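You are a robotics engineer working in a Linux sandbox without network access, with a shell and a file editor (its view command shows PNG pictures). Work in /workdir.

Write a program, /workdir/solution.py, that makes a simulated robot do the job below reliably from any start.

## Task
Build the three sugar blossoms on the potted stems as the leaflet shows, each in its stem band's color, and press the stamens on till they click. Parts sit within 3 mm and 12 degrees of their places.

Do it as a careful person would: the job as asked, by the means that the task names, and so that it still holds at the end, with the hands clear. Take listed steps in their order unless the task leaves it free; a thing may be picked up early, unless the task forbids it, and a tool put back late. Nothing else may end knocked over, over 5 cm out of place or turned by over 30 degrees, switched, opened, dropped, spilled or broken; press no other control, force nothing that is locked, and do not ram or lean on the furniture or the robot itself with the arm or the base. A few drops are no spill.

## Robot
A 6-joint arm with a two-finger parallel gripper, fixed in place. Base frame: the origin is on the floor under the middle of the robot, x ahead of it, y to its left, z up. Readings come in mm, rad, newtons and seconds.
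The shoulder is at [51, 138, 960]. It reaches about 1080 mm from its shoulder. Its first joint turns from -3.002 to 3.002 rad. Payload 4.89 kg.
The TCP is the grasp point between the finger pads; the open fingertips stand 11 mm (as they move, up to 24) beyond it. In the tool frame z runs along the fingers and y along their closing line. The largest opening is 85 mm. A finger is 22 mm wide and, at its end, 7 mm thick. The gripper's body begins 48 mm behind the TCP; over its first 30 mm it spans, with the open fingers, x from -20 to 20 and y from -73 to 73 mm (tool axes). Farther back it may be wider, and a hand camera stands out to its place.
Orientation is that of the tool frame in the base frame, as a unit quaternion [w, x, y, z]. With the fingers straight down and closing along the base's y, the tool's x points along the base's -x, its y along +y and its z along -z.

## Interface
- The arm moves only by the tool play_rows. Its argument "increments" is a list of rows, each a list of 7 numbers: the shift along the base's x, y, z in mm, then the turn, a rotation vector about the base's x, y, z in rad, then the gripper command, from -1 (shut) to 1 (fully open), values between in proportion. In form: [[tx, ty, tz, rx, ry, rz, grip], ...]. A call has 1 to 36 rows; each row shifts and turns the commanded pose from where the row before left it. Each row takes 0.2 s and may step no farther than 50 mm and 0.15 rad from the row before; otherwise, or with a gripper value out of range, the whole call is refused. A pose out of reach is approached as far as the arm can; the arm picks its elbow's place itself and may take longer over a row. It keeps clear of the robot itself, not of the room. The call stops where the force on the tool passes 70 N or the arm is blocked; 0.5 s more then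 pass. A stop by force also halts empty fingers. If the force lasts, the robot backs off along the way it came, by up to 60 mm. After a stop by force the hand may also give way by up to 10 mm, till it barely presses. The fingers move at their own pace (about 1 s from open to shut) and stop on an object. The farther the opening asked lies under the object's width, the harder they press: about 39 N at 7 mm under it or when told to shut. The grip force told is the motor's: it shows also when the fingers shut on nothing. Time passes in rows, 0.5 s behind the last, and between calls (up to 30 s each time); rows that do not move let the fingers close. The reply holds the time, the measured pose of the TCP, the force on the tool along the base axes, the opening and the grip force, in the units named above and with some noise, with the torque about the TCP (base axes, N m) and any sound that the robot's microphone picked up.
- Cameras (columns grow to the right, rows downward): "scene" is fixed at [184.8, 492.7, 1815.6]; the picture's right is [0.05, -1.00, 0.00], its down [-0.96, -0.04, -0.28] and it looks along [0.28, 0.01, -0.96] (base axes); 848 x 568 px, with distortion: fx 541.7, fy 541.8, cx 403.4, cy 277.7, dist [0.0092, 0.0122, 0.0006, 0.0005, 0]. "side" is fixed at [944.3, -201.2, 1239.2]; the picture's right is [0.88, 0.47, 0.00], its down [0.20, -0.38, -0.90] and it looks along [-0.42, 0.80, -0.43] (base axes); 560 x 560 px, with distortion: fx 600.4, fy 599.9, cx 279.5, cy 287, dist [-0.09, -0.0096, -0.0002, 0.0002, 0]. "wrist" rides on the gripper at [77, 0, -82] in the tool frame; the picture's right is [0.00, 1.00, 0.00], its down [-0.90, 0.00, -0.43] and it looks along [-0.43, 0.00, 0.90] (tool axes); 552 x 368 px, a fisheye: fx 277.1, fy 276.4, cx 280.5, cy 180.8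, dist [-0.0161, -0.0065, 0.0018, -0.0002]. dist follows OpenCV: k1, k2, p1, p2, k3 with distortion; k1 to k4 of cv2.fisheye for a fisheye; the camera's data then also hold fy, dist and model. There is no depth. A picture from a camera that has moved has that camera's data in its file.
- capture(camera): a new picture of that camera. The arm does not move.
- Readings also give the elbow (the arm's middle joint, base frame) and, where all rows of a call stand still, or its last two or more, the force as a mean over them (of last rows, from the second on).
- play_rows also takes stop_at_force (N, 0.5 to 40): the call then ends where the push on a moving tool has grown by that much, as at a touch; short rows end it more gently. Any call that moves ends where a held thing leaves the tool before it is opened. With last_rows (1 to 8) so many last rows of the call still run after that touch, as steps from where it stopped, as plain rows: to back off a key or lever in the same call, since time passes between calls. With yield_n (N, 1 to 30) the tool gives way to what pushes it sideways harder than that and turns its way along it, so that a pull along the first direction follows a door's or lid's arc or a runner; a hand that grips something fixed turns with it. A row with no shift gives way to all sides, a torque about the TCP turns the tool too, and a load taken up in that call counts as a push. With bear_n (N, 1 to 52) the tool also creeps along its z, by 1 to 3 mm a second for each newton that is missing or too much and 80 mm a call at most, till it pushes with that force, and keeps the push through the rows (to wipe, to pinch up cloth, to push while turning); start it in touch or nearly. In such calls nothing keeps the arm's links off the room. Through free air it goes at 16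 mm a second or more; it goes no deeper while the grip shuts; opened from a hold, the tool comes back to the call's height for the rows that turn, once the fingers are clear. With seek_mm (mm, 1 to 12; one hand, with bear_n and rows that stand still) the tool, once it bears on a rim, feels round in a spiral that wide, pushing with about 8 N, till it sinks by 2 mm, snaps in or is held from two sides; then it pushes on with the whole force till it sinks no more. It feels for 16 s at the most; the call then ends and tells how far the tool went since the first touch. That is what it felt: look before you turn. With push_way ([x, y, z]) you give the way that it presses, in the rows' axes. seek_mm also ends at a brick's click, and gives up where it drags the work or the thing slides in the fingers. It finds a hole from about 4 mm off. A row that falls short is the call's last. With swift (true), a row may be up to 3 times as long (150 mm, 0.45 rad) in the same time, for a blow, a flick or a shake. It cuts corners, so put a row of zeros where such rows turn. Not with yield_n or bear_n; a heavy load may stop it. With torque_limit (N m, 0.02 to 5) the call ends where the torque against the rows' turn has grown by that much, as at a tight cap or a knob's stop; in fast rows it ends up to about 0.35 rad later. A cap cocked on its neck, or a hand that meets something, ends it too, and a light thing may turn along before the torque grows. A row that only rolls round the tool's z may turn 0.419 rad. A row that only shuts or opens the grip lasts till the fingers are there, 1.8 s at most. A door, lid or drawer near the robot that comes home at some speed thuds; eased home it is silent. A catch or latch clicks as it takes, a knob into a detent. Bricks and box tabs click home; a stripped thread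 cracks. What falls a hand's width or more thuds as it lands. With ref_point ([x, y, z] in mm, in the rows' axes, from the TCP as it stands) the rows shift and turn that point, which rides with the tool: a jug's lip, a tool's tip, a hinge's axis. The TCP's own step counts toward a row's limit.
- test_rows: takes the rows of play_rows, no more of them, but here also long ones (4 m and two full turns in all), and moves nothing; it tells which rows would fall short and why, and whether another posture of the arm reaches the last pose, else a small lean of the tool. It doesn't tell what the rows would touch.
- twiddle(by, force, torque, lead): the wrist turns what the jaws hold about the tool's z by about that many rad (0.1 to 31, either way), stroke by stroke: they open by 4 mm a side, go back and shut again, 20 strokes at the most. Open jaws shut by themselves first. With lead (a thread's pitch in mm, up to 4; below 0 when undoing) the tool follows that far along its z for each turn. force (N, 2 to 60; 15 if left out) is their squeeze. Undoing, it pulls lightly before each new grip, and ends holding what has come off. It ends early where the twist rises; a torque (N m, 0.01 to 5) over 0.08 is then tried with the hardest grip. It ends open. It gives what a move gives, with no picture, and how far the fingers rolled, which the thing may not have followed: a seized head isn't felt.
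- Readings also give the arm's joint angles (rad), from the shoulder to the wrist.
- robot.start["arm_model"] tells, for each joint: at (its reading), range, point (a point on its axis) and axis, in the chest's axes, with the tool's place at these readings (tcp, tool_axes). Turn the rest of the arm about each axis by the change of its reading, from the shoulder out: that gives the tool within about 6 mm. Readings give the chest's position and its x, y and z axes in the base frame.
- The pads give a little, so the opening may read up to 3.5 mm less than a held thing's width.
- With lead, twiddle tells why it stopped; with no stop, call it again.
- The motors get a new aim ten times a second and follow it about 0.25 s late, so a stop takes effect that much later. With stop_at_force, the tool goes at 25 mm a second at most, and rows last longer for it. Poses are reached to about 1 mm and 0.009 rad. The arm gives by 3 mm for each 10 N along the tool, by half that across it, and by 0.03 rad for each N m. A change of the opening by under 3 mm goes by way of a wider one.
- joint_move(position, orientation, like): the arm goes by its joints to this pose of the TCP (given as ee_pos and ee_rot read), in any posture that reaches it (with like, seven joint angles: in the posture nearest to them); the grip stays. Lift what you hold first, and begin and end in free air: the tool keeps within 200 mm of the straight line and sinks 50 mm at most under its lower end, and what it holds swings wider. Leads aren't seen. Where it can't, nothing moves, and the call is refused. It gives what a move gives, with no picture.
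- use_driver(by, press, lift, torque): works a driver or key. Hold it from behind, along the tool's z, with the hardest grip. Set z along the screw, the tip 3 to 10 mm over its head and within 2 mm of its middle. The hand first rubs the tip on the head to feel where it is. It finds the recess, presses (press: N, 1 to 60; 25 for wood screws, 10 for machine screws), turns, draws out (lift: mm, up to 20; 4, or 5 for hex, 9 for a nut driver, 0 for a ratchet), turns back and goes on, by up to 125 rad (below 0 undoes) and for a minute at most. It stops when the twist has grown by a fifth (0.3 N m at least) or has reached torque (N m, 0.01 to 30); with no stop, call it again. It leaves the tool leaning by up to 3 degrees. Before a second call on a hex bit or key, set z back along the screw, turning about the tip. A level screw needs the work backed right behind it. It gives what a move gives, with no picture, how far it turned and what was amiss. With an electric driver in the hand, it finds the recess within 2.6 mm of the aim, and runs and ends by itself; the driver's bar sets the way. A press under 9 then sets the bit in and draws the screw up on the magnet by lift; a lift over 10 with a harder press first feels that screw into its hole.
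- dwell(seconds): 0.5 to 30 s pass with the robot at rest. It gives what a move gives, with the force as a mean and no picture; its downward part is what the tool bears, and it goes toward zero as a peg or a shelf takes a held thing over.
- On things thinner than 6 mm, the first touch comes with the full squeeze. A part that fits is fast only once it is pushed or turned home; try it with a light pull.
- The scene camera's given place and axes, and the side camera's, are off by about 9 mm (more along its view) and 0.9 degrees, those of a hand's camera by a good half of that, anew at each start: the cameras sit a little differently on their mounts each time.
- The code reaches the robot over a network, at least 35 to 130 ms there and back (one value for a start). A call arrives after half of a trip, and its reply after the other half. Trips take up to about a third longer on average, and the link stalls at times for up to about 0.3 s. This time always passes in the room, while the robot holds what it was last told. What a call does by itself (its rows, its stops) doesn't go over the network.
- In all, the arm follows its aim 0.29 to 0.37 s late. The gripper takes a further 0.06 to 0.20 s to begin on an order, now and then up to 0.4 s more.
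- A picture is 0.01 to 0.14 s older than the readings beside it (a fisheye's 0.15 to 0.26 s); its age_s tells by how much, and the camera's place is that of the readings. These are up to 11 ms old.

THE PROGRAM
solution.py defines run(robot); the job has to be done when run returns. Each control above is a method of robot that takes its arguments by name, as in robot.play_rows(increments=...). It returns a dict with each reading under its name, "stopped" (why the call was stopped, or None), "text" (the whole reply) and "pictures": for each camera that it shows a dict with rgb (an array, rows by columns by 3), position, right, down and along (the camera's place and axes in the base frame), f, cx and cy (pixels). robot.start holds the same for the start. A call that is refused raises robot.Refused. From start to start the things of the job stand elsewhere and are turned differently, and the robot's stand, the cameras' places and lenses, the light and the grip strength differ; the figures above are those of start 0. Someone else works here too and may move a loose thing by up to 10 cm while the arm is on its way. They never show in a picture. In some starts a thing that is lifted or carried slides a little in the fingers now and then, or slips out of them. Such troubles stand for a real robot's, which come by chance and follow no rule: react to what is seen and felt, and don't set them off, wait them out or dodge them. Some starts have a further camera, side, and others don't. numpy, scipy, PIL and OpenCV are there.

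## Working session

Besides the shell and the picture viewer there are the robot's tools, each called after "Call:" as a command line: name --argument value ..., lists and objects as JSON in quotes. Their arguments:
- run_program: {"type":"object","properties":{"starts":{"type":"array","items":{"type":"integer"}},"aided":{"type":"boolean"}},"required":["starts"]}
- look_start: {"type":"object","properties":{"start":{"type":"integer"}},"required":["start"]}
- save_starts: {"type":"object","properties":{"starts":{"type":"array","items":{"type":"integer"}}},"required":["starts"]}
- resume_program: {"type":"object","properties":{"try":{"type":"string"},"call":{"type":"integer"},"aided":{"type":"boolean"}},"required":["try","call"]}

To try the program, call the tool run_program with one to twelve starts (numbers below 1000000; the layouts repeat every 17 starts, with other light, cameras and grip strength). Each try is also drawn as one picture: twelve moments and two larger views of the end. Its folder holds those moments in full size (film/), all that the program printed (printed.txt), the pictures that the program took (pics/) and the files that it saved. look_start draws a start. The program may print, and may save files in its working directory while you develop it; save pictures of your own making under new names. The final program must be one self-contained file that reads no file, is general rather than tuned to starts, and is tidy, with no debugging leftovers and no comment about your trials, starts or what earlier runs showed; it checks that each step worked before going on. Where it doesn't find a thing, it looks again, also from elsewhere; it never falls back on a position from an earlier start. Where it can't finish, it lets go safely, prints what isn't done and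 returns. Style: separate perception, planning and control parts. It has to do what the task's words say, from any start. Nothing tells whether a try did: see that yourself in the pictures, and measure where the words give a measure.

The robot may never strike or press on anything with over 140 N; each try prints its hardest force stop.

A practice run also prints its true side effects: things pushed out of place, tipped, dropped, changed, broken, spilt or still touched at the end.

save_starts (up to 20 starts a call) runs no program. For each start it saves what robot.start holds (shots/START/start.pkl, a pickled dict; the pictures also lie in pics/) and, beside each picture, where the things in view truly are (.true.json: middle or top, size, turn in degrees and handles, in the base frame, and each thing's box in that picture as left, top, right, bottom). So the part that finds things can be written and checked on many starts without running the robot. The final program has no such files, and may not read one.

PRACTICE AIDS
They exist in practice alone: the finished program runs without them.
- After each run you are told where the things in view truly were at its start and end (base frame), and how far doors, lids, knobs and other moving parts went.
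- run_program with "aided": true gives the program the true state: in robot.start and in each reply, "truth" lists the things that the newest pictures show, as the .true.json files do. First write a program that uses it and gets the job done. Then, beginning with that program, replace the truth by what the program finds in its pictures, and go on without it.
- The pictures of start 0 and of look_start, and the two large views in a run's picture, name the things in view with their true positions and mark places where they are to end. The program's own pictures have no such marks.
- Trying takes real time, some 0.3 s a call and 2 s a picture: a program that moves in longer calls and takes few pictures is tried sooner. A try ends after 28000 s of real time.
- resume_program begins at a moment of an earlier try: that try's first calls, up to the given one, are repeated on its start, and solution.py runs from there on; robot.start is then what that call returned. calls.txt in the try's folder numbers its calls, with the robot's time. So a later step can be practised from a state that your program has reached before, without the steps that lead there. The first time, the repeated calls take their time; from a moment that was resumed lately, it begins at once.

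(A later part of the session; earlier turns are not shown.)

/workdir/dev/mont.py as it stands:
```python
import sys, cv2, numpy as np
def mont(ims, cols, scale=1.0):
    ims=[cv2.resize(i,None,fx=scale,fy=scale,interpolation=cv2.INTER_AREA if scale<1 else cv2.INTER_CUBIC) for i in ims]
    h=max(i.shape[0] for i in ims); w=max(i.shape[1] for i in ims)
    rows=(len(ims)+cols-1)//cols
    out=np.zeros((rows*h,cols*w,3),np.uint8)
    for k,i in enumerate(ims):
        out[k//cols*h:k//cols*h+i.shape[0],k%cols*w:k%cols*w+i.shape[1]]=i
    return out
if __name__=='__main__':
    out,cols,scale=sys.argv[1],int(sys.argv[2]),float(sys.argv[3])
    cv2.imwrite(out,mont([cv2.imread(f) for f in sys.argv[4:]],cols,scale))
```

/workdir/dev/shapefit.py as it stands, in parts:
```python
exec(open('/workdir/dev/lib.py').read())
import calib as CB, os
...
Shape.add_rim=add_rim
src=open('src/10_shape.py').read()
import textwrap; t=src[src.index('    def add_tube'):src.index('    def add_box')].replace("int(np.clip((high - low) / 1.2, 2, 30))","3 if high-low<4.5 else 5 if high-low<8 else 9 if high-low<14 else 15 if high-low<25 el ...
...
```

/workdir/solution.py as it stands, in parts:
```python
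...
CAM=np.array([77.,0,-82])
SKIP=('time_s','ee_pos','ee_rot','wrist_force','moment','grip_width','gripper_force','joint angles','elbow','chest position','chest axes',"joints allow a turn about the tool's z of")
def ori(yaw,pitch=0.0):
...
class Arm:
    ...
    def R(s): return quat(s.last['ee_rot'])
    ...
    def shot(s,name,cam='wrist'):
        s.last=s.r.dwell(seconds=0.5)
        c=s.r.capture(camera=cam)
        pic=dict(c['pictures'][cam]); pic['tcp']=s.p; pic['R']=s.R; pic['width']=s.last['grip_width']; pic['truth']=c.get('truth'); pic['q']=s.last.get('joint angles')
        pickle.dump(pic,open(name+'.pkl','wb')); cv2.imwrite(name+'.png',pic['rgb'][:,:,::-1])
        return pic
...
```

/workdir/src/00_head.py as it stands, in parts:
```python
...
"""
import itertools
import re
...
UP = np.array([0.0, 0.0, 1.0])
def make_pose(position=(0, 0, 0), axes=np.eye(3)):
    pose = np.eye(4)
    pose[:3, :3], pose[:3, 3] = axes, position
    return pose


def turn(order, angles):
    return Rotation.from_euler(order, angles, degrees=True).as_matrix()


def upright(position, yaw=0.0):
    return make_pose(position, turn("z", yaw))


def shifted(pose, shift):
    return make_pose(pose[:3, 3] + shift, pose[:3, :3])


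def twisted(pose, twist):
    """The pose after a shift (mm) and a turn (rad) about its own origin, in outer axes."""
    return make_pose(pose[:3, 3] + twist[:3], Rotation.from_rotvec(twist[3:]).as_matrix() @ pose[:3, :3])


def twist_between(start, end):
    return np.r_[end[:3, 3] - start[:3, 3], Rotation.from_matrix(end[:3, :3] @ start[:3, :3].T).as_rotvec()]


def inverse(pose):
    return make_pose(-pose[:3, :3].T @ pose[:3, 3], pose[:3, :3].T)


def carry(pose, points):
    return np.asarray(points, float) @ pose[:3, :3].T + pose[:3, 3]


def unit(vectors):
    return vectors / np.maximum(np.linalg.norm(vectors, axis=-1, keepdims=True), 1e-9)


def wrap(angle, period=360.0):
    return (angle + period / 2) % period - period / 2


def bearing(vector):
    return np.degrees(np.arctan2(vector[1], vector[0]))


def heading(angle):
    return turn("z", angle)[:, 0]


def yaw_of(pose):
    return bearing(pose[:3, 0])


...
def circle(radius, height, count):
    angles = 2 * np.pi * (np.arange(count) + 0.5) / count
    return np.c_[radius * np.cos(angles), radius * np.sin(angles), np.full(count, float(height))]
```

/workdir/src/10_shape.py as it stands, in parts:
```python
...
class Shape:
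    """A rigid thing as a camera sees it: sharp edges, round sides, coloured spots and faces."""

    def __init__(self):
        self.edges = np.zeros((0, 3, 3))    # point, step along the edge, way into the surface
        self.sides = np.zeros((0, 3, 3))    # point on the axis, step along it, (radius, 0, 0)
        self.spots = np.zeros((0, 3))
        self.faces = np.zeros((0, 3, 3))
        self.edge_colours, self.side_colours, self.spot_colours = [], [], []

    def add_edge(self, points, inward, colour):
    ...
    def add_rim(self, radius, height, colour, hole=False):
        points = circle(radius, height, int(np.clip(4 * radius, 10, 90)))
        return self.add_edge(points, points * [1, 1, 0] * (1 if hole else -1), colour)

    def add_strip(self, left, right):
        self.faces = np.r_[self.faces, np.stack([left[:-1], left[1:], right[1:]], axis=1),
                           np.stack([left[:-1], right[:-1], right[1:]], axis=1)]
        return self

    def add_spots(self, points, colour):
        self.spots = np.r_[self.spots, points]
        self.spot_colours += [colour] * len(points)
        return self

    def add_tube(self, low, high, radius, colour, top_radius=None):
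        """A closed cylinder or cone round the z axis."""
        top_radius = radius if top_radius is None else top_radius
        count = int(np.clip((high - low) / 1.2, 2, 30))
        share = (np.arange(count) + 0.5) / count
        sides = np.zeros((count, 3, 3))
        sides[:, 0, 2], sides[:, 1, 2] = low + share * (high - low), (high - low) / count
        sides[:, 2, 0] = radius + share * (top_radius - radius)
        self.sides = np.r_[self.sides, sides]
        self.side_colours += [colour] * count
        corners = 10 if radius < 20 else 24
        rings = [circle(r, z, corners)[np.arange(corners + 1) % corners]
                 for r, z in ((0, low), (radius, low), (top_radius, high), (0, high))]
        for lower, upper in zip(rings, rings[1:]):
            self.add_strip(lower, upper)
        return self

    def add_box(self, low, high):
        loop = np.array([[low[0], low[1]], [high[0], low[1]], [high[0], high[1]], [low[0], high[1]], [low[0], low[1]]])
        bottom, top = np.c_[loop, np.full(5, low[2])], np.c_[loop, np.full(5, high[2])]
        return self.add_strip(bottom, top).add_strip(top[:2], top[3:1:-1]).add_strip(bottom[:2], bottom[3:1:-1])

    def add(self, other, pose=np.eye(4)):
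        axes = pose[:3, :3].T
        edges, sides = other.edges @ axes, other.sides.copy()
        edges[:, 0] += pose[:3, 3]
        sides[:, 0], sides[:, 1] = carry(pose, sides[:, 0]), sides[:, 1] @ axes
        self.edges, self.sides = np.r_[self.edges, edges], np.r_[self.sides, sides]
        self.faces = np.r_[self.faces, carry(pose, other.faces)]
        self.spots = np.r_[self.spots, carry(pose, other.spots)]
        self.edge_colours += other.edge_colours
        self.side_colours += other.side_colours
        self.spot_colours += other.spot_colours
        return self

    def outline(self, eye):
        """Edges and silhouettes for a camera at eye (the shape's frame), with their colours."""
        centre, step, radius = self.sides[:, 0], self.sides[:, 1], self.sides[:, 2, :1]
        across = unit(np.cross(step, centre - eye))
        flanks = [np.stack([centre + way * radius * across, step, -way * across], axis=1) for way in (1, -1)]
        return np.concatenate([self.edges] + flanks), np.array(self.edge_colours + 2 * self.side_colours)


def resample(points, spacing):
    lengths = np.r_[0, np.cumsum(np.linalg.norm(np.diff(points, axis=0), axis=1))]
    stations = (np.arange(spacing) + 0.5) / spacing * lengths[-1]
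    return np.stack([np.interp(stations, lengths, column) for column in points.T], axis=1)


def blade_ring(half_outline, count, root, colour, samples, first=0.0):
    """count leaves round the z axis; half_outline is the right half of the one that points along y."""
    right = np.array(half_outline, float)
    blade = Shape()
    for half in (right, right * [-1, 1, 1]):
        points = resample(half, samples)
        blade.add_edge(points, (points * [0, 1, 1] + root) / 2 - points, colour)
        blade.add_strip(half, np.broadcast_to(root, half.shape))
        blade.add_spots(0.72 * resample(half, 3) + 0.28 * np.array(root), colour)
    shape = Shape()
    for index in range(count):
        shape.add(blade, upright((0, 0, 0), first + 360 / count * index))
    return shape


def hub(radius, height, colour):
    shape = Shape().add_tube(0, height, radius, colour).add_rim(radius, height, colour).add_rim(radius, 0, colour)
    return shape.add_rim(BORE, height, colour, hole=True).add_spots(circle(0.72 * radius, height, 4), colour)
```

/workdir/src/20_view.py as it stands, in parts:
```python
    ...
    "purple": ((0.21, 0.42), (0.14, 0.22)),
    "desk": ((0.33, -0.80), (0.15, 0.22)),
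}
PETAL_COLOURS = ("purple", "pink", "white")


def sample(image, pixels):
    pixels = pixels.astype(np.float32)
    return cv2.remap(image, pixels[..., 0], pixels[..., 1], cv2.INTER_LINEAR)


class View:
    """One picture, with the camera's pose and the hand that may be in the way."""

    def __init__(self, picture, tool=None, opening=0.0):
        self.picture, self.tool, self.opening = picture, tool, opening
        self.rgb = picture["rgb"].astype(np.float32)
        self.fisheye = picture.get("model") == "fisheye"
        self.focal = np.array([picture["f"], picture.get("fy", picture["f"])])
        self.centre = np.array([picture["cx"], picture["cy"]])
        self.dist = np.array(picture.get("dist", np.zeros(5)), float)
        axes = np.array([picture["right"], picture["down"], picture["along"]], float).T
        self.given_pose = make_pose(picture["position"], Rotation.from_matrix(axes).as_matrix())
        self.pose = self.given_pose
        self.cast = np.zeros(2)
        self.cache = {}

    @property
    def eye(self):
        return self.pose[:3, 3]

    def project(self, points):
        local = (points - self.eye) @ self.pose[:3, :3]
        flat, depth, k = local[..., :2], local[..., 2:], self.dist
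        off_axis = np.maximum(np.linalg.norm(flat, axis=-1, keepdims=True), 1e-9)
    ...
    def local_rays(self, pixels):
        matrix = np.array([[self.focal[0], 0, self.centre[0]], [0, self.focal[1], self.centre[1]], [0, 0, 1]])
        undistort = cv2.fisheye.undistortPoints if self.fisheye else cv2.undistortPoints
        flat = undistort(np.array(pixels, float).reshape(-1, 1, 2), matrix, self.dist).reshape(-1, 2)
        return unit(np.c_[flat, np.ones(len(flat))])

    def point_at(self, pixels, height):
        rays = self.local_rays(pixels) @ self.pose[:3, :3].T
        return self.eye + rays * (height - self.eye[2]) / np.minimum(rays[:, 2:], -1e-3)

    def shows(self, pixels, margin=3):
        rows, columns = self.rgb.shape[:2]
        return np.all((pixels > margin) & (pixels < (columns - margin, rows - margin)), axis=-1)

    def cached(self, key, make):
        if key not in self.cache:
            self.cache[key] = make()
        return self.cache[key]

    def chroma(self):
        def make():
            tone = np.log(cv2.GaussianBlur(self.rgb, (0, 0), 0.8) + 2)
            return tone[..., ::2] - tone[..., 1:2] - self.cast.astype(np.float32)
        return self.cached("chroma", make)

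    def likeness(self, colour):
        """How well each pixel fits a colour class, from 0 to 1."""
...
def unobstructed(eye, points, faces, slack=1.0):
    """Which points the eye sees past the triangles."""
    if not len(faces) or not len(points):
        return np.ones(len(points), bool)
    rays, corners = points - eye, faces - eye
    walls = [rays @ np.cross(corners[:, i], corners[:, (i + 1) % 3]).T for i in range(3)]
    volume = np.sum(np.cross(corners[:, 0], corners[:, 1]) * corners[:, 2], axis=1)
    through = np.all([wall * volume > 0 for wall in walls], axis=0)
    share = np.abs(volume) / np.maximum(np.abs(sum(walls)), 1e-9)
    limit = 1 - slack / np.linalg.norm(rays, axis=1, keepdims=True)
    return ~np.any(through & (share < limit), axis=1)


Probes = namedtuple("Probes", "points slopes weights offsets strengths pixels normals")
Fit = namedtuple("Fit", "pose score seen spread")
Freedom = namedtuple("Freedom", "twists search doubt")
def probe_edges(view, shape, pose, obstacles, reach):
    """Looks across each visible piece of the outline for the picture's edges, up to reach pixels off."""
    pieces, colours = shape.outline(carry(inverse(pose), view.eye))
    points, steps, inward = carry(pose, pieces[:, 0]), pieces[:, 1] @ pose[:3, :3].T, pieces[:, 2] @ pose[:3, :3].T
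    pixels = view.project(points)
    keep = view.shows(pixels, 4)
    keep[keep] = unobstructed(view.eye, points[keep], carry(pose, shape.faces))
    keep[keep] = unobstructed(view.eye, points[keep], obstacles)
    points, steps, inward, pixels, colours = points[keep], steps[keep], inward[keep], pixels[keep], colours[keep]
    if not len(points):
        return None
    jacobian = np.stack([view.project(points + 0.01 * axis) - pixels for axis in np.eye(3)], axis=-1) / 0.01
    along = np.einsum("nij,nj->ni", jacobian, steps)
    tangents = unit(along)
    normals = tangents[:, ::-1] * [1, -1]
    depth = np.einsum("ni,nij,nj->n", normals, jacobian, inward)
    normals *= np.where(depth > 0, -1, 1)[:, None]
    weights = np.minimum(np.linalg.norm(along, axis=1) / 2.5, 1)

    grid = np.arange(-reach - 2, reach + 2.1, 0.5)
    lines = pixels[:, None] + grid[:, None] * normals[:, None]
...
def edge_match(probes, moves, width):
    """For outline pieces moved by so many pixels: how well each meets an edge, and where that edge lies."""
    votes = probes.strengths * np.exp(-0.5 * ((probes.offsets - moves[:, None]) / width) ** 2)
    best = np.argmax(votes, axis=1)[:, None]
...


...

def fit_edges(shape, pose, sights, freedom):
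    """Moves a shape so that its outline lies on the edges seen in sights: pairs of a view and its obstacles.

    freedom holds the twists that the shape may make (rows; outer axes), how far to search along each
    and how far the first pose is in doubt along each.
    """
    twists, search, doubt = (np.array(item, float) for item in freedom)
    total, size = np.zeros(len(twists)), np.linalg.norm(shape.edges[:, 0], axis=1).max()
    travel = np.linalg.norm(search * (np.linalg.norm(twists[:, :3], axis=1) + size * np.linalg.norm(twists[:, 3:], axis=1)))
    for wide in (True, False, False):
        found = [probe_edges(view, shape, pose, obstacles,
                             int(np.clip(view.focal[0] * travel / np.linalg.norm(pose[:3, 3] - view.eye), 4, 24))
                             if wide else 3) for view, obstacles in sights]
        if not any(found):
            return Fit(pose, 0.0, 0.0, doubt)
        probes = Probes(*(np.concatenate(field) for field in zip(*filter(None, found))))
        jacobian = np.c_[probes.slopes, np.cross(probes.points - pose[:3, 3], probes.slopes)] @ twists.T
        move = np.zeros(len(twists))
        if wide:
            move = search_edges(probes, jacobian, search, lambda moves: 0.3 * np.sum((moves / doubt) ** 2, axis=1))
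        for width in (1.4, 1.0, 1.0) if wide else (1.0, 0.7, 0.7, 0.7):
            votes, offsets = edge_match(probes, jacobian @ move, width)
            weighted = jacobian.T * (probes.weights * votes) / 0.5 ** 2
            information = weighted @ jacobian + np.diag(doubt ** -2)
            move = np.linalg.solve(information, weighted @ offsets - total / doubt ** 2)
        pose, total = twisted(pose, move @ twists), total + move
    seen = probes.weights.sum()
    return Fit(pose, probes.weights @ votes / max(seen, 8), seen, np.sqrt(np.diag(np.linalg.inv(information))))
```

View /tmp/a.png

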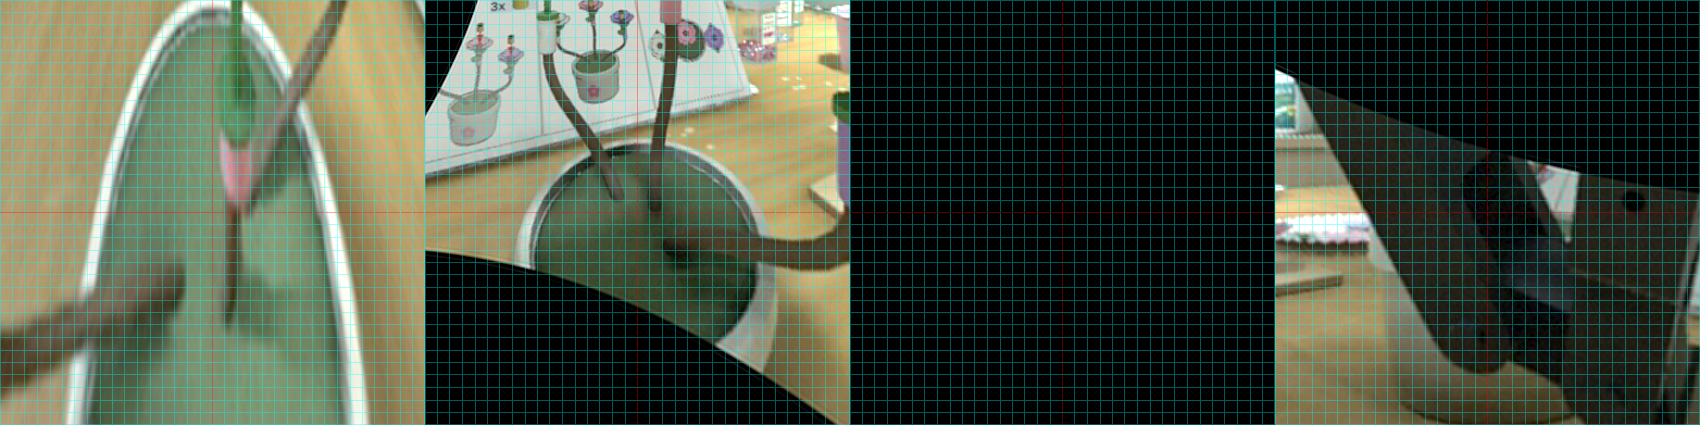

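```bash
cd /workdir; python - <<'E'
import re
s=open('src/10_shape.py').read()
s=s.replace('''    """A rigid thing as a camera sees it: sharp edges, round sides, coloured spots and faces."""
''','''    """A rigid thing as a camera sees it.

    It has sharp edges, round sides, faces that hide what is behind them, spots that show its colour
    and gaps beside it that do not.
    """
''')
s=s.replace('''        self.spots = np.zeros((0, 3))
''','''        self.spots = np.zeros((0, 4))       # point, +1 for a spot or -1 for a gap
''')
s=s.replace('''        self.faces = np.r_[self.faces, np.stack([left[:-1], left[1:], right[1:]], axis=1),
                           np.stack([left[:-1], right[:-1], right[1:]], axis=1)]
        return self
''','''        faces = np.r_[np.stack([left[:-1], left[1:], right[1:]], axis=1),
                      np.stack([left[:-1], right[:-1], right[1:]], axis=1)]
        areas = np.linalg.norm(np.cross(faces[:, 1] - faces[:, 0], faces[:, 2] - faces[:, 0]), axis=1)
        self.faces = np.r_[self.faces, faces[areas > 1e-6]]
        return self
''')
s=s.replace('''    def add_spots(self, points, colour):
        self.spots = np.r_[self.spots, points]
''','''    def add_spots(self, points, colour, sign=1):
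        self.spots = np.r_[self.spots, np.c_[points, np.full(len(points), sign)]]
''')
s=s.replace("corners = 10 if radius < 20 else 24","corners = 8 if radius < 20 else 20")
s=s.replace('''    def add(self, other, pose=np.eye(4)):''','''    def add(self, other, pose=np.eye(4), gaps=True):''')
s=s.replace('''        self.spots = np.r_[self.spots, carry(pose, other.spots)]
''','''        kept = (other.spots[:, 3] > 0) | gaps
        self.spots = np.r_[self.spots, np.c_[carry(pose, other.spots[kept, :3]), other.spots[kept, 3]]]
''')
s=s.replace("self.spot_colours += other.spot_colours","self.spot_colours += list(itertools.compress(other.spot_colours, kept))")
s=s.replace('''

def resample(points, spacing):''','''
    def cloud(self):
        """Points spread over the surface."""
        blends = np.array([[1, 0, 0], [0.4, 0.4, 0.2], [0.3, 0.3, 0.4], [0.2, 0.2, 0.6], [0, 0, 1]])
        return np.r_[(blends @ self.faces).reshape(-1, 3), self.edges[:, 0]]


def resample(points, count):''').replace("(np.arange(spacing) + 0.5) / spacing","(np.arange(count) + 0.5) / count")
s=s.replace("blade.add_spots(0.72 * resample(half, 3) + 0.28 * np.array(root), colour)","blade.add_spots(0.65 * resample(half, samples // 6) + 0.35 * np.array(root), colour)")
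open('src/10_shape.py','w').write(s)

s=open('src/20_view.py').read()
s=s.replace('''    """One picture, with the camera's pose and the hand that may be in the way."""

    def __init__(self, picture, tool=None, opening=0.0):
        self.picture, self.tool, self.opening = picture, tool, opening
''','''    """One picture, with the camera's pose and the faces (the hand's, say) that stand in its way."""

    def __init__(self, picture):
''').replace('''        self.cast = np.zeros(2)
        self.cache = {}
''','''        self.cast = np.zeros(2)
        self.obstacles = NO_FACES
        self.cache = {}

    def placed(self, pose, obstacles):
        """The same picture with the camera at another pose, as for work in another frame."""
        other = copy.copy(self)
        other.pose, other.obstacles = pose, obstacles
        return other
''').replace('''PETAL_COLOURS = ("purple", "pink", "white")
''','''NO_FACES = np.zeros((0, 3, 3))
''').replace('''    "desk": ((0.33, -0.80), (0.15, 0.22)),
''','')
s=s.replace('''    def cached(self, key, make):''','''    def sees(self, points, obstacles=NO_FACES, slack=1.0):
        """Which points lie in the picture and are not hidden."""
        seen = self.shows(self.project(points))
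        seen[seen] = unobstructed(self.eye, points[seen], np.r_[self.obstacles, obstacles], slack)
        return seen

    def cached(self, key, make):''').replace("def shows(self, pixels, margin=3)","def shows(self, pixels, margin=4)")
s=s.replace('''    rays, corners = points - eye, faces - eye
    walls = [rays @ np.cross(corners[:, i], corners[:, (i + 1) % 3]).T for i in range(3)]
    volume = np.sum(np.cross(corners[:, 0], corners[:, 1]) * corners[:, 2], axis=1)
    through = np.all([wall * volume > 0 for wall in walls], axis=0)
    share = np.abs(volume) / np.maximum(np.abs(sum(walls)), 1e-9)
    limit = 1 - slack / np.linalg.norm(rays, axis=1, keepdims=True)
    return ~np.any(through & (share < limit), axis=1)
''','''    rays, corners = points - eye, faces - eye
    rays = (rays - slack * unit(rays)).astype(np.float32)
    walls = np.cross(corners, np.roll(corners, -1, axis=1))
    volume = np.sum(walls[:, 0] * corners[:, 2], axis=1)
    walls = (walls / np.where(np.abs(volume) < 1e-6, np.inf, volume)[:, None, None]).astype(np.float32)
    clear = []
    for block in np.array_split(rays, len(rays) * len(faces) // 500000 + 1):
        a, b, c = (block @ walls[:, side].T for side in range(3))
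        clear.append(~np.any((a > 0) & (b > 0) & (c > 0) & (a + b + c > 1), axis=1))
    return np.concatenate(clear)
''')
s=s.replace('''    pixels = view.project(points)
    keep = view.shows(pixels, 4)
    keep[keep] = unobstructed(view.eye, points[keep], carry(pose, shape.faces))
    keep[keep] = unobstructed(view.eye, points[keep], obstacles)
    points, steps, inward, pixels, colours = points[keep], steps[keep], inward[keep], pixels[keep], colours[keep]
    if not len(points):
        return None
''','''    keep = view.sees(points, np.r_[carry(pose, shape.faces), obstacles])
    if not keep.any():
        return None
    points, steps, inward, colours = points[keep], steps[keep], inward[keep], colours[keep]
    pixels = view.project(points)
''')
s=s.replace('''def fit_edges(shape, pose, sights, freedom):
    """Moves a shape so that its outline lies on the edges seen in sights: pairs of a view and its obstacles.
''','''def fit_edges(shape, pose, views, freedom, obstacles=NO_FACES):
    """Moves a shape so that its outline lies on the edges in the views.
''').replace("for view, obstacles in sights]","for view in views]")
open('src/20_view.py','w').write(s)
s=open('src/00_head.py').read().replace("import itertools","import copy\nimport itertools")
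open('src/00_head.py','w').write(s)
E
cat > src/15_things.py <<'E'

DESK_HEIGHT = 750.0
POST_HEIGHT = 25.0          # the parts wait on pins, this far above the desk
BORE = 2.5
SPINDLE = 37.0              # from a stem's collar to its tip
COLLARS = np.array([[75.9, 0.0, 144.2], [0.0, 20.0, 164.2], [-75.9, 0.0, 134.2]])     # in the pot's frame
PETAL_COLOURS = ("purple", "pink", "white")

LEAF = [(2.2, 5.3, 1.5), (6.0, 8.0, 2.5), (9.0, 12.0, 3.5), (10.6, 18.0, 4.3), (9.4, 24.0, 4.6),
        (6.1, 30.0, 4.8), (2.9, 34.0, 4.9), (0.0, 37.3, 5.1)]
SEPAL = [(2.3, 6.5, 8.8), (3.7, 7.5, 9.6), (4.7, 9.5, 10.5), (3.7, 11.5, 10.9), (2.2, 13.0, 11.1), (0.0, 14.4, 11.3)]
LARGE_PETAL = [(14.2, 19.6, 10.6), (13.6, 21.7, 11.0), (12.6, 23.8, 11.7), (11.2, 25.3, 12.1), (9.6, 26.4, 12.4),
               (7.9, 27.5, 12.7), (6.0, 28.3, 12.8), (4.0, 28.6, 12.8), (2.0, 28.2, 12.4), (0.0, 27.3, 12.0)]
SMALL_PETAL = [(10.8, 14.8, 10.9), (10.3, 16.6, 11.8), (9.6, 18.0, 12.5), (8.4, 19.0, 12.8), (7.2, 19.8, 13.1),
               (5.9, 20.5, 13.3), (4.5, 21.0, 13.4), (3.0, 21.0, 13.2), (1.4, 20.7, 12.8), (0.0, 20.2, 12.3)]

# A part's frame has its origin under the hub. Built as the leaflet shows, its axes are the pot's.
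# period: its symmetry; seat: its height above the collar. It is gripped along its y: span is its
# extent there, level the height at which the pads touch and depth how far the fingertips pass that.
Kind = namedtuple("Kind", "name period seat span level depth")
LEAVES = Kind("leaf pair", 180.0, 0.0, (-37.0, 37.0), 5.0, 9.0)
CALYX = Kind("calyx", 72.0, 6.0, (-11.8, 14.5), 11.3, 7.0)
LARGE_RING = Kind("large ring", 72.0, 16.0, (-26.7, 28.2), 12.8, 9.0)
SMALL_RING = Kind("small ring", 72.0, 22.0, (-20.6, 19.9), 13.3, 4.5)
STAMEN = Kind("stamen", 360.0 / 7, 28.0, (-6.3, 6.3), 10.0, 3.5)
STEPS = (LEAVES, CALYX, LARGE_RING, SMALL_RING, STAMEN)

# The pins of the two boards: kind, x, y.
BOARDS = {
    "board of greens": [(LEAVES, x, 42) for x in (-90, 0, 90)] + [(CALYX, x, -42) for x in (-112.5, -67.5, -22.5)]
                       + [(STAMEN, x, -42) for x in (22.5, 67.5, 112.5)],
    "board of petals": [(LARGE_RING, x, 42) for x in (-90, 0, 90)] + [(SMALL_RING, x, -42) for x in (-90, 0, 90)],
}


@functools.lru_cache(maxsize=None)
def part_shape(kind, colour):
    if kind is LEAVES:
        beside = [(x, y, 4) for x in (-19, 19) for y in (-18, 18)] + [(0, -46, 4), (0, 46, 4)]
        return hub(5.6, 5.2, colour).add(blade_ring(LEAF, 2, (0, 12, 2.5), colour, 24)).add_spots(beside, colour, -1)
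    if kind is CALYX:
        shape = hub(6.8, 10.4, colour).add(blade_ring(SEPAL, 5, (0, 8, 8.5), colour, 8))
        return shape.add_spots(circle(21, 10, 8), colour, -1)
    if kind is STAMEN:
        shape = Shape().add_tube(-0.4, 11, 5.8, colour).add_rim(5.8, -0.4, colour)
        return shape.add_spots(circle(2.5, 8, 5), colour).add_spots(circle(17, 8, 6), colour, -1)
    petal, first, radius = (LARGE_PETAL, 0, 29) if kind is LARGE_RING else (SMALL_PETAL, 180, 21.5)
    shape = hub(5.7, 5.4, "pale" if colour == "white" else colour)
    return shape.add(blade_ring(petal, 5, (0, 0, 1.0), colour, 12, first)).add_spots(circle(radius + 8, 12, 10), colour, -1)


def stem_shape(colour):
    """Band, collar and spindle, with the origin on top of the collar."""
    shape = Shape().add_tube(-21.7, -2.8, 4.7, colour).add_rim(4.7, -21.7, colour)
    shape.add_tube(-2.8, 0, 5.7, "green").add_rim(5.7, 0, "green").add_rim(5.7, -2.8, "green")
    shape.add_tube(0, 33, 1.75, "green").add_tube(33, 36, 1.75, "green", 1.1).add_rim(1.1, 36, "green")
    shape.add_spots([(0, 0, z) for z in (-20, -17, -14, -11)], colour)
    return shape.add_spots([(0, 0, z) for z in (-1, 6, 14, 22, 30)], "green")


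def bowl_shape():
    shape = Shape().add_rim(49.2, 77, "white").add_rim(44.4, 77, "white", hole=True)
    shape.add_strip(circle(38, 0, 20), circle(48.5, 76, 20))
    shape.add_spots(np.r_[circle(15, 72, 4), circle(33, 72, 10)], "soil").add_spots(circle(47, 77, 10), "white")
    return shape.add_spots(circle(64, 72, 10), "soil", -1).add_spots(circle(30, 72, 5), "white", -1)


def pot_shape(colours):
    shape = bowl_shape()
    for collar, colour in zip(COLLARS, colours):
        shape.add(stem_shape(colour), upright(collar))
    return shape


def finger_reach(opening):
    """How far the fingertips stand beyond the TCP."""
    return np.sqrt(57.0 ** 2 - (opening / 2 - 5.5) ** 2) - 33.0


def finger_boxes(opening):
    """Both fingers as boxes (low corner, high corner) in the tool's frame."""
    inner, tip = opening / 2, finger_reach(opening)
    side = np.array([[(-11, inner, tip - 38), (11, inner + 7.5, tip)],
                     [(-8, inner + 1, tip - 50), (8, inner + 14, tip - 9)],
                     [(-14, min(inner, 14), tip - 100), (14, inner + 28, tip - 44)]])
    return np.r_[side, np.sort(side * [1, -1, 1], axis=1)]


# Palm, wrist and camera.
HAND_BOXES = np.array([[(-20, -73, -78), (20, 73, -48)], [(-45, -55, -250), (45, 55, -78)],
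                       [(40, -24, -130), (104, 24, -72)]], float)


def finger_faces(opening):
    shape = Shape()
    for low, high in finger_boxes(opening):
        shape.add_box(low, high)
    return shape.faces

E
sed -i 's/^import itertools/import functools\nimport itertools/' src/00_head.py
cat > src/25_find.py <<'E'

def planar(search, turn_search, height_doubt=0.05):
    """The freedom of a thing that stands upright."""
    spin = np.radians(turn_search)
    return Freedom(np.eye(6)[[0, 1, 2, 5]], [search, search, 0, spin], [search, search, height_doubt, spin + 1e-4])


def colour_score(shape, pose, views, obstacles=NO_FACES):
    """How much better the shape's spots show its colours than its gaps do, and what share of them is seen."""
    points, signs, colours = carry(pose, shape.spots[:, :3]), shape.spots[:, 3], np.array(shape.spot_colours)
    sums, counts = np.zeros(len(points)), np.zeros(len(points))
    for view in views:
        seen, pixels = view.sees(points, np.r_[carry(pose, shape.faces), obstacles], 8.0), view.project(points)
        for colour in set(colours[seen]):
            chosen = seen & (colours == colour)
            sums[chosen] += sample(view.likeness(colour), pixels[None, chosen])[0]
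        counts += seen
    spot, gap = (sums[signs == sign].sum() / max(counts[signs == sign].sum(), 1) for sign in (1, -1))
    return spot - gap, np.mean(counts[signs > 0] > 0)


def find_by_colour(shape, views, centre, radius, step, yaws):
    """The upright pose within radius of centre, with one of the yaws, at which the shape's colours fit best."""
    spots = shape.spots
    weights = spots[:, 3] / np.where(spots[:, 3] > 0, np.sum(spots[:, 3] > 0), np.sum(spots[:, 3] < 0))
    inner, border = int(radius / step), int(np.linalg.norm(spots[:, :2], axis=1).max() / step) + 2
    axis = step * np.arange(-inner - border, inner + border + 1)
    plane = np.stack(np.meshgrid(axis, axis, [0.0], indexing="ij"), axis=-1)[:, :, 0] + centre
    levels = 6 * np.round(spots[:, 2] / 6)
    maps = {}
    for level in set(levels):
        pixels = [view.project(plane + level * UP) for view in views]
        seen = [view.shows(at) * sample(view.clear_part(), at) for view, at in zip(views, pixels)]
        for colour in set(itertools.compress(shape.spot_colours, levels == level)):
            total = sum(sample(view.likeness(colour), at) * mask for view, at, mask in zip(views, pixels, seen))
            maps[colour, level] = cv2.GaussianBlur(total / np.maximum(sum(seen), 1), (0, 0), 0.7)
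    best, size = (-np.inf, None), 2 * inner + 1
    for yaw in yaws:
        cells = border + np.round(spots[:, :3] @ turn("z", yaw).T / step).astype(int)
        total = sum(np.float32(weight) * maps[colour, level][i:i + size, j:j + size]
                    for weight, colour, level, (i, j, _) in zip(weights, shape.spot_colours, levels, cells))
        i, j = np.unravel_index(np.argmax(total), total.shape)
        if total[i, j] > best[0]:
            best = total[i, j], upright(plane[border + i, border + j], yaw)
    return best


def find_upright(shape, views, centre, radius):
    """Searches by colour over all yaws, first coarsely and then finely."""
    _, pose = find_by_colour(shape, views, centre, radius, 4.0, np.arange(0, 360, 4.0))
    return find_by_colour(shape, views, pose[:3, 3], 8, 1.5, yaw_of(pose) + np.arange(-5, 5.1, 1.0))


def read_colours(shapes_by_colour, poses, views):
    """Gives each of three things another of the three petal colours."""
    scores = [{colour: colour_score(shapes_by_colour(colour), pose, views)[0] for colour in PETAL_COLOURS}
              for pose in poses]
    return max(itertools.permutations(PETAL_COLOURS),
               key=lambda colours: sum(score[colour] for score, colour in zip(scores, colours)))


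def key_points(view):
    grey = np.log(view.rgb.mean(axis=-1) + 8)
    grey = np.clip(128 + 170 * (grey - cv2.GaussianBlur(grey, (0, 0), 12)), 0, 255).astype(np.uint8)
    mask = cv2.erode((view.clear_part() > 0.9).astype(np.uint8), np.ones((13, 13)))
    points, marks = cv2.SIFT_create(1500, contrastThreshold=0.02, enable_precise_upscale=True).detectAndCompute(grey, mask)
    if len(points) < 2:
        return None
    return view.local_rays([point.pt for point in points]), np.sqrt(marks / marks.sum(axis=1, keepdims=True))


def calibrate_mount(views):
    """How the hand camera really sits relative to its given pose, from points matched between its pictures."""
    found = [key_points(view) for view in views]
    first, second, rays = [], [], []
    for i, j in itertools.combinations([index for index, points in enumerate(found) if points], 2):
        for near, far in cv2.BFMatcher().knnMatch(found[i][1], found[j][1], k=2):
            if near.distance < 0.75 * far.distance:
                first.append(i)
                second.append(j)
                rays.append((found[i][0][near.queryIdx], found[j][0][near.trainIdx]))
    if len(rays) < 100:
        return None
    given, rays = np.array([view.given_pose for view in views]), np.array(rays)

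    def epipolar_errors(twist):
        poses = given @ twisted(np.eye(4), twist)
        baseline = unit(poses[second, :3, 3] - poses[first, :3, 3])
        a, b = (np.einsum("nij,nj->ni", poses[index, :3, :3], rays[:, side]) for side, index in enumerate((first, second)))
        planes = np.cross(baseline, a), np.cross(baseline, b)
        return views[0].focal[0] * np.sum(planes[0] * b, axis=1) / np.sqrt(np.sum(np.square(planes), axis=(0, 2)) + 1e-9)

    twist, usual = np.zeros(6), np.array([4, 4, 4, 0.01, 0.01, 0.01])
    for limit, scale in ((15, 2.0), (3, 0.5), (1.2, 0.3)):
        good = np.abs(epipolar_errors(twist)) < limit
        twist = least_squares(lambda x: np.r_[epipolar_errors(x)[good], 0.2 * x / usual], twist,
                              loss="cauchy", f_scale=scale, x_scale=usual).x
    return twisted(np.eye(4), twist) if good.sum() >= 80 else None


class Part:
    """A sugar part. local is its pose on its stand, or in the base frame while it has none."""

    def __init__(self, kind, colour, stand, local):
        self.kind, self.colour, self.stand, self.local = kind, colour, stand, local

    def __str__(self):
        return f"{self.colour} {self.kind.name}"

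    @property
    def shape(self):
        return part_shape(self.kind, self.colour)

    @property
    def pose(self):
        return self.stand.pose @ self.local if self.stand else self.local

    def put(self, stand, pose):
        self.stand, self.local = stand, inverse(stand.pose) @ pose if stand else pose


class Stand:
    """A loose thing that carries parts: the pot or a board."""

    def __init__(self, name, body):
        self.name, self.body, self.pose = name, body, None


class Scene:
    """What is known of the pot, the boards and the parts."""

    def __init__(self):
        self.pot = Stand("pot", pot_shape(["petal"] * 3))
        self.bands = None
        self.boards = [Stand(name, Shape()) for name in BOARDS]
        plain = {LEAVES: "green", CALYX: "green", STAMEN: "yellow"}
        self.parts = [Part(kind, plain.get(kind, "petal"), board, upright((x, y, POST_HEIGHT)))
                      for board in self.boards for kind, x, y in BOARDS[board.name]]

    def parts_on(self, stand, but=None):
        return [part for part in self.parts if part.stand is stand and part is not but]

    def shape_of(self, stand, but=None):
        shape = Shape().add(stand.body)
        for part in self.parts_on(stand, but):
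            shape.add(part.shape, part.local, gaps=stand is not self.pot)
        return shape

    def collar(self, stem):
        return self.pot.pose @ upright(COLLARS[stem])

    def seat(self, kind, stem):
        return self.collar(stem) @ upright(kind.seat * UP)

    def discover(self, stand, views, centre, radius):
        """Searches for a stand round a centre; tells whether it was found."""
        shape = self.shape_of(stand)
        score, pose = find_upright(shape, views, centre, radius)
        note("discover", stand.name, score, pose[:3, 3], yaw_of(pose))
        return score > 0.22 and self.confirm(stand, views, pose, planar(4, 3, 1.0 if stand.pose is None else 0.1))

    def confirm(self, stand, views, pose, freedom):
        """Fits a stand near a pose and keeps the fit if both its edges and its colours agree with the views."""
        shape = self.shape_of(stand)
        fit = fit_edges(shape, pose, views, freedom)
        score, share = colour_score(shape, fit.pose, views)
        note("confirm", stand.name, "edge", fit.score, fit.seen, "colour", score, share, fit.pose[:3, 3], yaw_of(fit.pose))
        if fit.score < 0.12 or score < 0.35 or share < 0.15:
            return False
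        stand.pose = fit.pose
        return True

    def track(self, stand, views):
        """Follows a stand that may have been nudged or moved since it was last seen."""
        return (self.confirm(stand, views, stand.pose, planar(4, 3))
                or self.discover(stand, views, stand.pose[:3, 3], 140))

    def read_band_colours(self, views):
        self.bands = read_colours(stem_shape, [self.collar(stem) for stem in range(3)], views)
        self.pot.body = pot_shape(self.bands)

    def read_ring_colours(self, views):
        for kind in (LARGE_RING, SMALL_RING):
            rings = [part for part in self.parts if part.kind is kind]
            colours = read_colours(functools.partial(part_shape, kind), [ring.pose for ring in rings], views)
            for ring, colour in zip(rings, colours):
                ring.colour = colour

    def measure_part(self, part, views, height_search=0.0):
        """Fits an upright part at any spin; returns the fit, or None if the views do not show it there."""
        others = carry(part.stand.pose, self.shape_of(part.stand, but=part).faces) if part.stand else NO_FACES
        spins = [0.0] if part.kind is STAMEN else np.arange(0, part.kind.period, 12.0 if part.kind.period < 90 else 20.0)
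        search = [2.5, 2.5, height_search, 0 if part.kind is STAMEN else np.radians(10)]
        freedom = Freedom(np.eye(6)[[0, 1, 2, 5]], search, [2, 2, 0.3 + height_search, 1e-4 + 2 * search[3]])
        start = upright(part.pose[:3, 3], yaw_of(part.pose))
        fits = [fit_edges(part.shape, start @ upright((0, 0, 0), wrap(spin, part.kind.period)), views, freedom, others)
                for spin in spins]
        fit = max(fits, key=lambda fit: fit.score)
        score, share = colour_score(part.shape, fit.pose, views, others)
        note("part", part, "edge", fit.score, fit.seen, "colour", score, share, "moved", fit.pose[:3, 3] - start[:3, 3],
             wrap(yaw_of(fit.pose) - yaw_of(start), part.kind.period), np.array([f.score for f in fits]))
        return fit if fit.score > 0.12 and (score > 0.25 or part.stand is self.pot) else None

    def measure_spindle(self, stem, views):
        """The collar's pose, from that stem's own outline."""
        parts = Shape()
        for part in self.parts_on(self.pot):
            parts.add(part.shape, part.pose)
        collar = self.collar(stem)
        fit = fit_edges(stem_shape(self.bands[stem]), collar, views,
                        Freedom(np.eye(6)[:3], [1.5, 1.5, 0], [0.7, 0.7, 0.3]), parts.faces)
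        note("spindle", stem, "edge", fit.score, fit.seen, "moved", fit.pose[:3, 3] - collar[:3, 3], fit.spread)
        return fit.pose


def measure_held(part, held, views):
    """Fits a held part's pose in the tool's frame; the views are in that frame too."""
    twists = np.eye(6)[[0, 2, 4, 1, 3, 5]]
    if part.kind is STAMEN:
        twists, doubt = twists[:4], [1.0, 0.15, 0.01, 0.3]
    else:
        doubt = [1.0, 0.15, 0.05, 0.5, 0.02, 0.05]
    fit = fit_edges(part.shape, held, views, Freedom(twists, [1.5] + [0] * (len(doubt) - 1), doubt))
    score, share = colour_score(part.shape, fit.pose, views)
    note("held", part, "edge", fit.score, fit.seen, "colour", score, share, twist_between(held, fit.pose) * [1, 1, 1, 57, 57, 57])
    return fit

E
python - <<'E'
s=open('/workdir/src/20_view.py').read()
s=s.replace('''    def chroma(self):''','''    def clear_part(self):
        """A mask of the pixels that look past the obstacles and through the lens."""
        def make():
            rows, columns = self.rgb.shape[:2]
            pixels = np.mgrid[2:columns:4, 2:rows:4].T
            points = carry(self.pose, 2000 * self.local_rays(pixels))
            clear = self.shows(self.project(points), 0) & unobstructed(self.eye, points, self.obstacles)
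            return cv2.resize(clear.reshape(pixels.shape[:2]).astype(np.float32), (columns, rows))
        return self.cached("clear", make)

    def chroma(self):''')
open('/workdir/src/20_view.py','w').write(s)
E
cat > src/30_plan.py <<'E'

# ======================================================================================
# Planning
# ======================================================================================

FINGERS_DOWN = np.diag([-1.0, 1.0, -1.0])
TRANSIT_HEIGHT = DESK_HEIGHT + 258      # hand and load pass over the finished blossoms
FULL_OPENING = 85.0
RELEASE_PLAY = 6.0


def tool_axes(yaw, pitch=0.0):
    """Fingers down, closing across the bearing yaw, with the camera behind them; pitch swings them forward."""
    return turn("ZY", [yaw, -pitch]) @ FINGERS_DOWN


def tool_yaw(tool):
    return bearing(tool[:3, 1]) - 90


class Reach:
    """What the arm can reach in its present posture, from the joints' description."""

    def __init__(self, start):
        model, chest = start["arm_model"], np.array(start["chest position"], float)
        points, across = np.array(model["point"], float), np.array(model["axis"][1], float)
        self.shoulder = chest + points[0]

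        def length(a, b):
            return np.linalg.norm(np.cross(points[a] - points[b], across))

        self.limit = length(3, 0) + length(4, 3) - 10
        self.offset = (points[5] - points[0]) @ across
        tool_z = np.array(model["tool_axes"], float)[2]
        self.wrist = np.linalg.norm(np.cross(points[6] - points[5], tool_z))
        self.hand = (np.array(model["tcp"]) - points[5]) @ tool_z

    def swing(self, tool):
        """The first joint's angle, and the wrist's centre relative to the shoulder."""
        centre = tool[:3, 3] - self.hand * tool[:3, 2] - self.shoulder
        return bearing(centre) - np.degrees(np.arcsin(min(self.offset / np.hypot(*centre[:2]), 1))), centre

    def spare(self, tool):
        """How much farther the arm could stretch."""
        angle, centre = self.swing(tool)
        across = heading(angle + 90)
        stretch = centre - self.offset * across - self.wrist * unit(np.cross(tool[:3, 2], across))
        return self.limit - np.linalg.norm(stretch)

    def roll(self, tool):
        """About the last joint's angle."""
        return wrap(tool_yaw(tool) - self.swing(tool)[0])

    def allows(self, tool):
        return self.spare(tool) > 0 and abs(self.roll(tool)) < 160

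    def pulled_in(self, tool):
        """The pose, drawn toward the robot as far as it takes to reach it."""
        for _ in range(8):
            if self.spare(tool) > -0.5:
                break
            tool = shifted(tool, self.spare(tool) * heading(self.swing(tool)[0]))
        return tool

    def path(self, start, end, step):
        """Poses on the straight way, pulled into reach, turning so that the last joint keeps off its stops."""
        yaws = [self.swing(tool)[0] + self.roll(tool) for tool in (start, end)]
        first, last = (make_pose(tool[:3, 3], turn("z", -yaw) @ tool[:3, :3]) for tool, yaw in zip((start, end), yaws))
        twist = twist_between(first, last)
        swing = np.radians(abs(yaws[1] - yaws[0])) + np.linalg.norm(twist[3:])
        count = int(max(np.linalg.norm(twist[:3]) / step, swing / 0.13)) + 1
        poses = []
        for share in np.arange(1, count + 1) / count:
            pose = twisted(first, share * twist)
            pose[:3, :3] = turn("z", yaws[0] + share * (yaws[1] - yaws[0])) @ pose[:3, :3]
            poses.append(self.pulled_in(pose))
        return poses


def at_height(pose, height):
    return shifted(pose, (height - pose[2, 3]) * UP)


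def clearance(tool, boxes, points):
    """The least distance between boxes on the tool and points in the room."""
    if not len(points):
        return np.inf
    local = carry(inverse(tool), points)[:, None]
    outside = np.maximum(np.maximum(boxes[:, 0] - local, local - boxes[:, 1]), 0)
    return np.sqrt(np.min(np.sum(outside ** 2, axis=-1)))


def width_of(kind):
    return kind.span[1] - kind.span[0]


def approach_opening(kind):
    return min(width_of(kind) + 12, FULL_OPENING)


def grip_on(kind, spin, flip, pitch):
    """The tool's pose in the part's frame, for one of the grips that its symmetry allows."""
    depth = kind.depth + 6 * abs(np.sin(np.radians(pitch)))
    touch = make_pose((0, sum(kind.span) / 2, kind.level), tool_axes(flip, pitch))
    return upright((0, 0, 0), spin) @ touch @ make_pose((0, 0, depth - finger_reach(width_of(kind))))


def thinned(points, cell):
    return points[np.unique(np.round(points / cell), axis=0, return_index=True)[1]]


class Planner:
    """Chooses grips, the hand's pose on a stem and places to look from."""

    def __init__(self, scene, reach):
        self.scene, self.reach = scene, reach

    def room(self, near, but=None):
        """Points on the pot, its stems and the parts round a place."""
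        pot = self.scene.pot
        bends = [collar * np.c_[[0.3, 0.5, 0.7, 0.9, 1], [0.5, 0.7, 0.9, 1, 1], [0.58, 0.68, 0.75, 0.8, 0.85]]
                 for collar in COLLARS]
        clouds = [carry(pot.pose, np.concatenate([pot.body.cloud()] + bends))]
        clouds += [carry(part.pose, part.shape.cloud()) for part in self.scene.parts
                   if part is not but and part.local is not None]
        points = np.concatenate(clouds)
        return points[np.linalg.norm(points[:, :2] - near[:2], axis=1) < 190]

    def strain(self, tool, opening, points):
        """What it costs to come straight down to a pose; infinite where the arm can't."""
        if not self.reach.allows(tool):
            return np.inf
        boxes = np.r_[finger_boxes(opening), HAND_BOXES]
        gap = min(clearance(shifted(tool, rise * UP), boxes, points) for rise in (0, 30, 70))
        if gap < 3:
            return np.inf
        outward = abs(wrap(tool_yaw(tool) - bearing(tool[:3, 3] - self.reach.shoulder)))
        return (outward / 70) ** 2 + (max(14 - gap, 0) / 5) ** 2 + (max(25 - self.reach.spare(tool), 0) / 25) ** 2

    def placings(self, part, stem, held, points):
        """The cost of putting a held part on its stem, for each of its spins."""
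        seat = self.scene.seat(part.kind, stem)
        for spin in np.arange(0, 359, part.kind.period):
            tool = seat @ upright((0, 0, 0), spin) @ inverse(held)
            if self.reach.spare(at_height(tool, TRANSIT_HEIGHT)) > 0:
                yield self.strain(tool, width_of(part.kind) + RELEASE_PLAY, points), spin

    def round_stem(self, part, stem):
        """The obstacles round a stem, without that stem's own blossom."""
        axis = self.scene.collar(stem)[:3, 3]
        points = thinned(self.room(axis, part), 5)
        return points[(np.linalg.norm(points[:, :2] - axis[:2], axis=1) > 39) | (points[:, 2] < axis[2] - 30)]

    def choose_grip(self, part, stem):
        """The tool's pose in the part's frame that suits both the pick and the stem, or None."""
        kind = part.kind
        here = self.round_stem(part, stem) if part.stand is self.scene.pot else thinned(self.room(part.pose[:3, 3], part), 4)
        there = self.round_stem(part, stem)
        best = np.inf, None
        for pitch in (0, 10, -10, 18, -18, 26, -26, 34, -34):
            lean = (pitch / (9 if kind in (SMALL_RING, STAMEN) else 13)) ** 2
            for flip in (0, 180) if lean < best[0] else ():
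                placing = min(self.placings(part, stem, inverse(grip_on(kind, 0, flip, pitch)), there), default=(np.inf,))
                for spin in np.arange(0, 359, kind.period) if lean + placing[0] < best[0] else ():
                    grip = grip_on(kind, spin, flip, pitch)
                    cost = lean + placing[0] + self.strain(part.pose @ grip, approach_opening(kind), here)
                    if cost < best[0]:
                        best = cost, grip
        note("grip cost", best[0])
        return best[1]

    def choose_spin(self, part, stem, held):
        cost, spin = min(self.placings(part, stem, held, self.round_stem(part, stem)), default=(np.inf, None))
        return spin if np.isfinite(cost) else None

    def release_rise(self, part, tool):
        """How far above the seated pose the fingers have to stay to open clear of the parts below."""
        points = self.room(tool[:3, 3], part)
        points = points[(points[:, 2] < tool[2, 3]) & (np.linalg.norm(points - tool[:3, 3], axis=1) < 70)]
        boxes = finger_boxes(width_of(part.kind) + RELEASE_PLAY)
        boxes = np.r_[boxes, finger_boxes(width_of(part.kind))]
        return next((rise for rise in np.arange(0.8, 9) if clearance(shifted(tool, rise * UP), boxes, points) > 1.2), 9)

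    def viewpoint(self, camera, targets, yaw, side, height, pitches):
        """A pose of the tool at the given height from which its camera sees the targets, a little from one side."""
        best = -np.inf, None
        middle = targets.mean(axis=0)
        for rank, (pitch, ahead, across) in enumerate(itertools.product(pitches, (10, -15, 35), (55, 75))):
            place = middle + ahead * heading(yaw) + side * across * heading(yaw + 90)
            tool = self.reach.pulled_in(make_pose((*place[:2], height), tool_axes(yaw, pitch)))
            seen = camera.sees(carry(inverse(tool), targets)).mean()
            worth = 10 * seen - 0.05 * rank - np.linalg.norm(tool[:2, 3] - place[:2]) / 25
            if worth > best[0] and abs(self.reach.roll(tool)) < 168:
                best = worth, tool
        return best[1]

    def overview(self, mount, target, yaw, pitch, distance):
        """A pose of the tool, high enough to travel, whose camera faces the target."""
        camera = make_pose(axes=tool_axes(yaw, pitch)) @ mount
        back = max(distance, (TRANSIT_HEIGHT + camera[2, 3] - target[2]) / max(-camera[2, 2], 0.3))
        return self.reach.pulled_in(make_pose(target - back * camera[:3, 2] - camera[:3, 3], tool_axes(yaw, pitch)))

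E
cat > src/40_arm.py <<'E'

# ======================================================================================
# Control
# ======================================================================================

FAST, SLOW, CREEP = 36.0, 8.0, 2.5      # mm a row


class Setback(Exception):
    """A step did not work; the job looks again and repeats it."""


class Unfinished(Exception):
    """The job cannot go on."""


class Arm:
    """Moves the tool to poses, and keeps track of the pose that was last commanded."""

    def __init__(self, robot):
        self.robot, self.reading = robot, robot.start
        self.reach = Reach(robot.start)
        self.bias = np.zeros(3)         # of the reported position, against the hand camera's
        self.aim = self.reported
        self.grip = float(np.clip(2 * self.opening / FULL_OPENING - 1, -1, 1))
        self.clicks = 0

    @property
    def reported(self):
        w, x, y, z = self.reading["ee_rot"]
        return make_pose(self.reading["ee_pos"], Rotation.from_quat([x, y, z, w]).as_matrix())

    @property
    def pose(self):
        return shifted(self.reported, -self.bias)

    @property
    def goal(self):
        return shifted(self.aim, -self.bias)

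    @property
    def opening(self):
        return self.reading["grip_width"]

    @property
    def force(self):
        mean = re.search(r"mean force: \[(.*?)\]", self.reading["text"])
        return np.array(mean.group(1).split(",") if mean else self.reading["wrist_force"], float)

    def play(self, poses, rest=0, **options):
        """Runs through the poses, then rests for some rows. Returns why it stopped early, or None."""
        aims = [self.aim] + [shifted(pose, self.bias) for pose in poses]
        twists = []
        for twist in map(twist_between, aims, aims[1:]):
            pieces = int(max(np.linalg.norm(twist[:3]) / 48, np.linalg.norm(twist[3:]) / 0.145)) + 1
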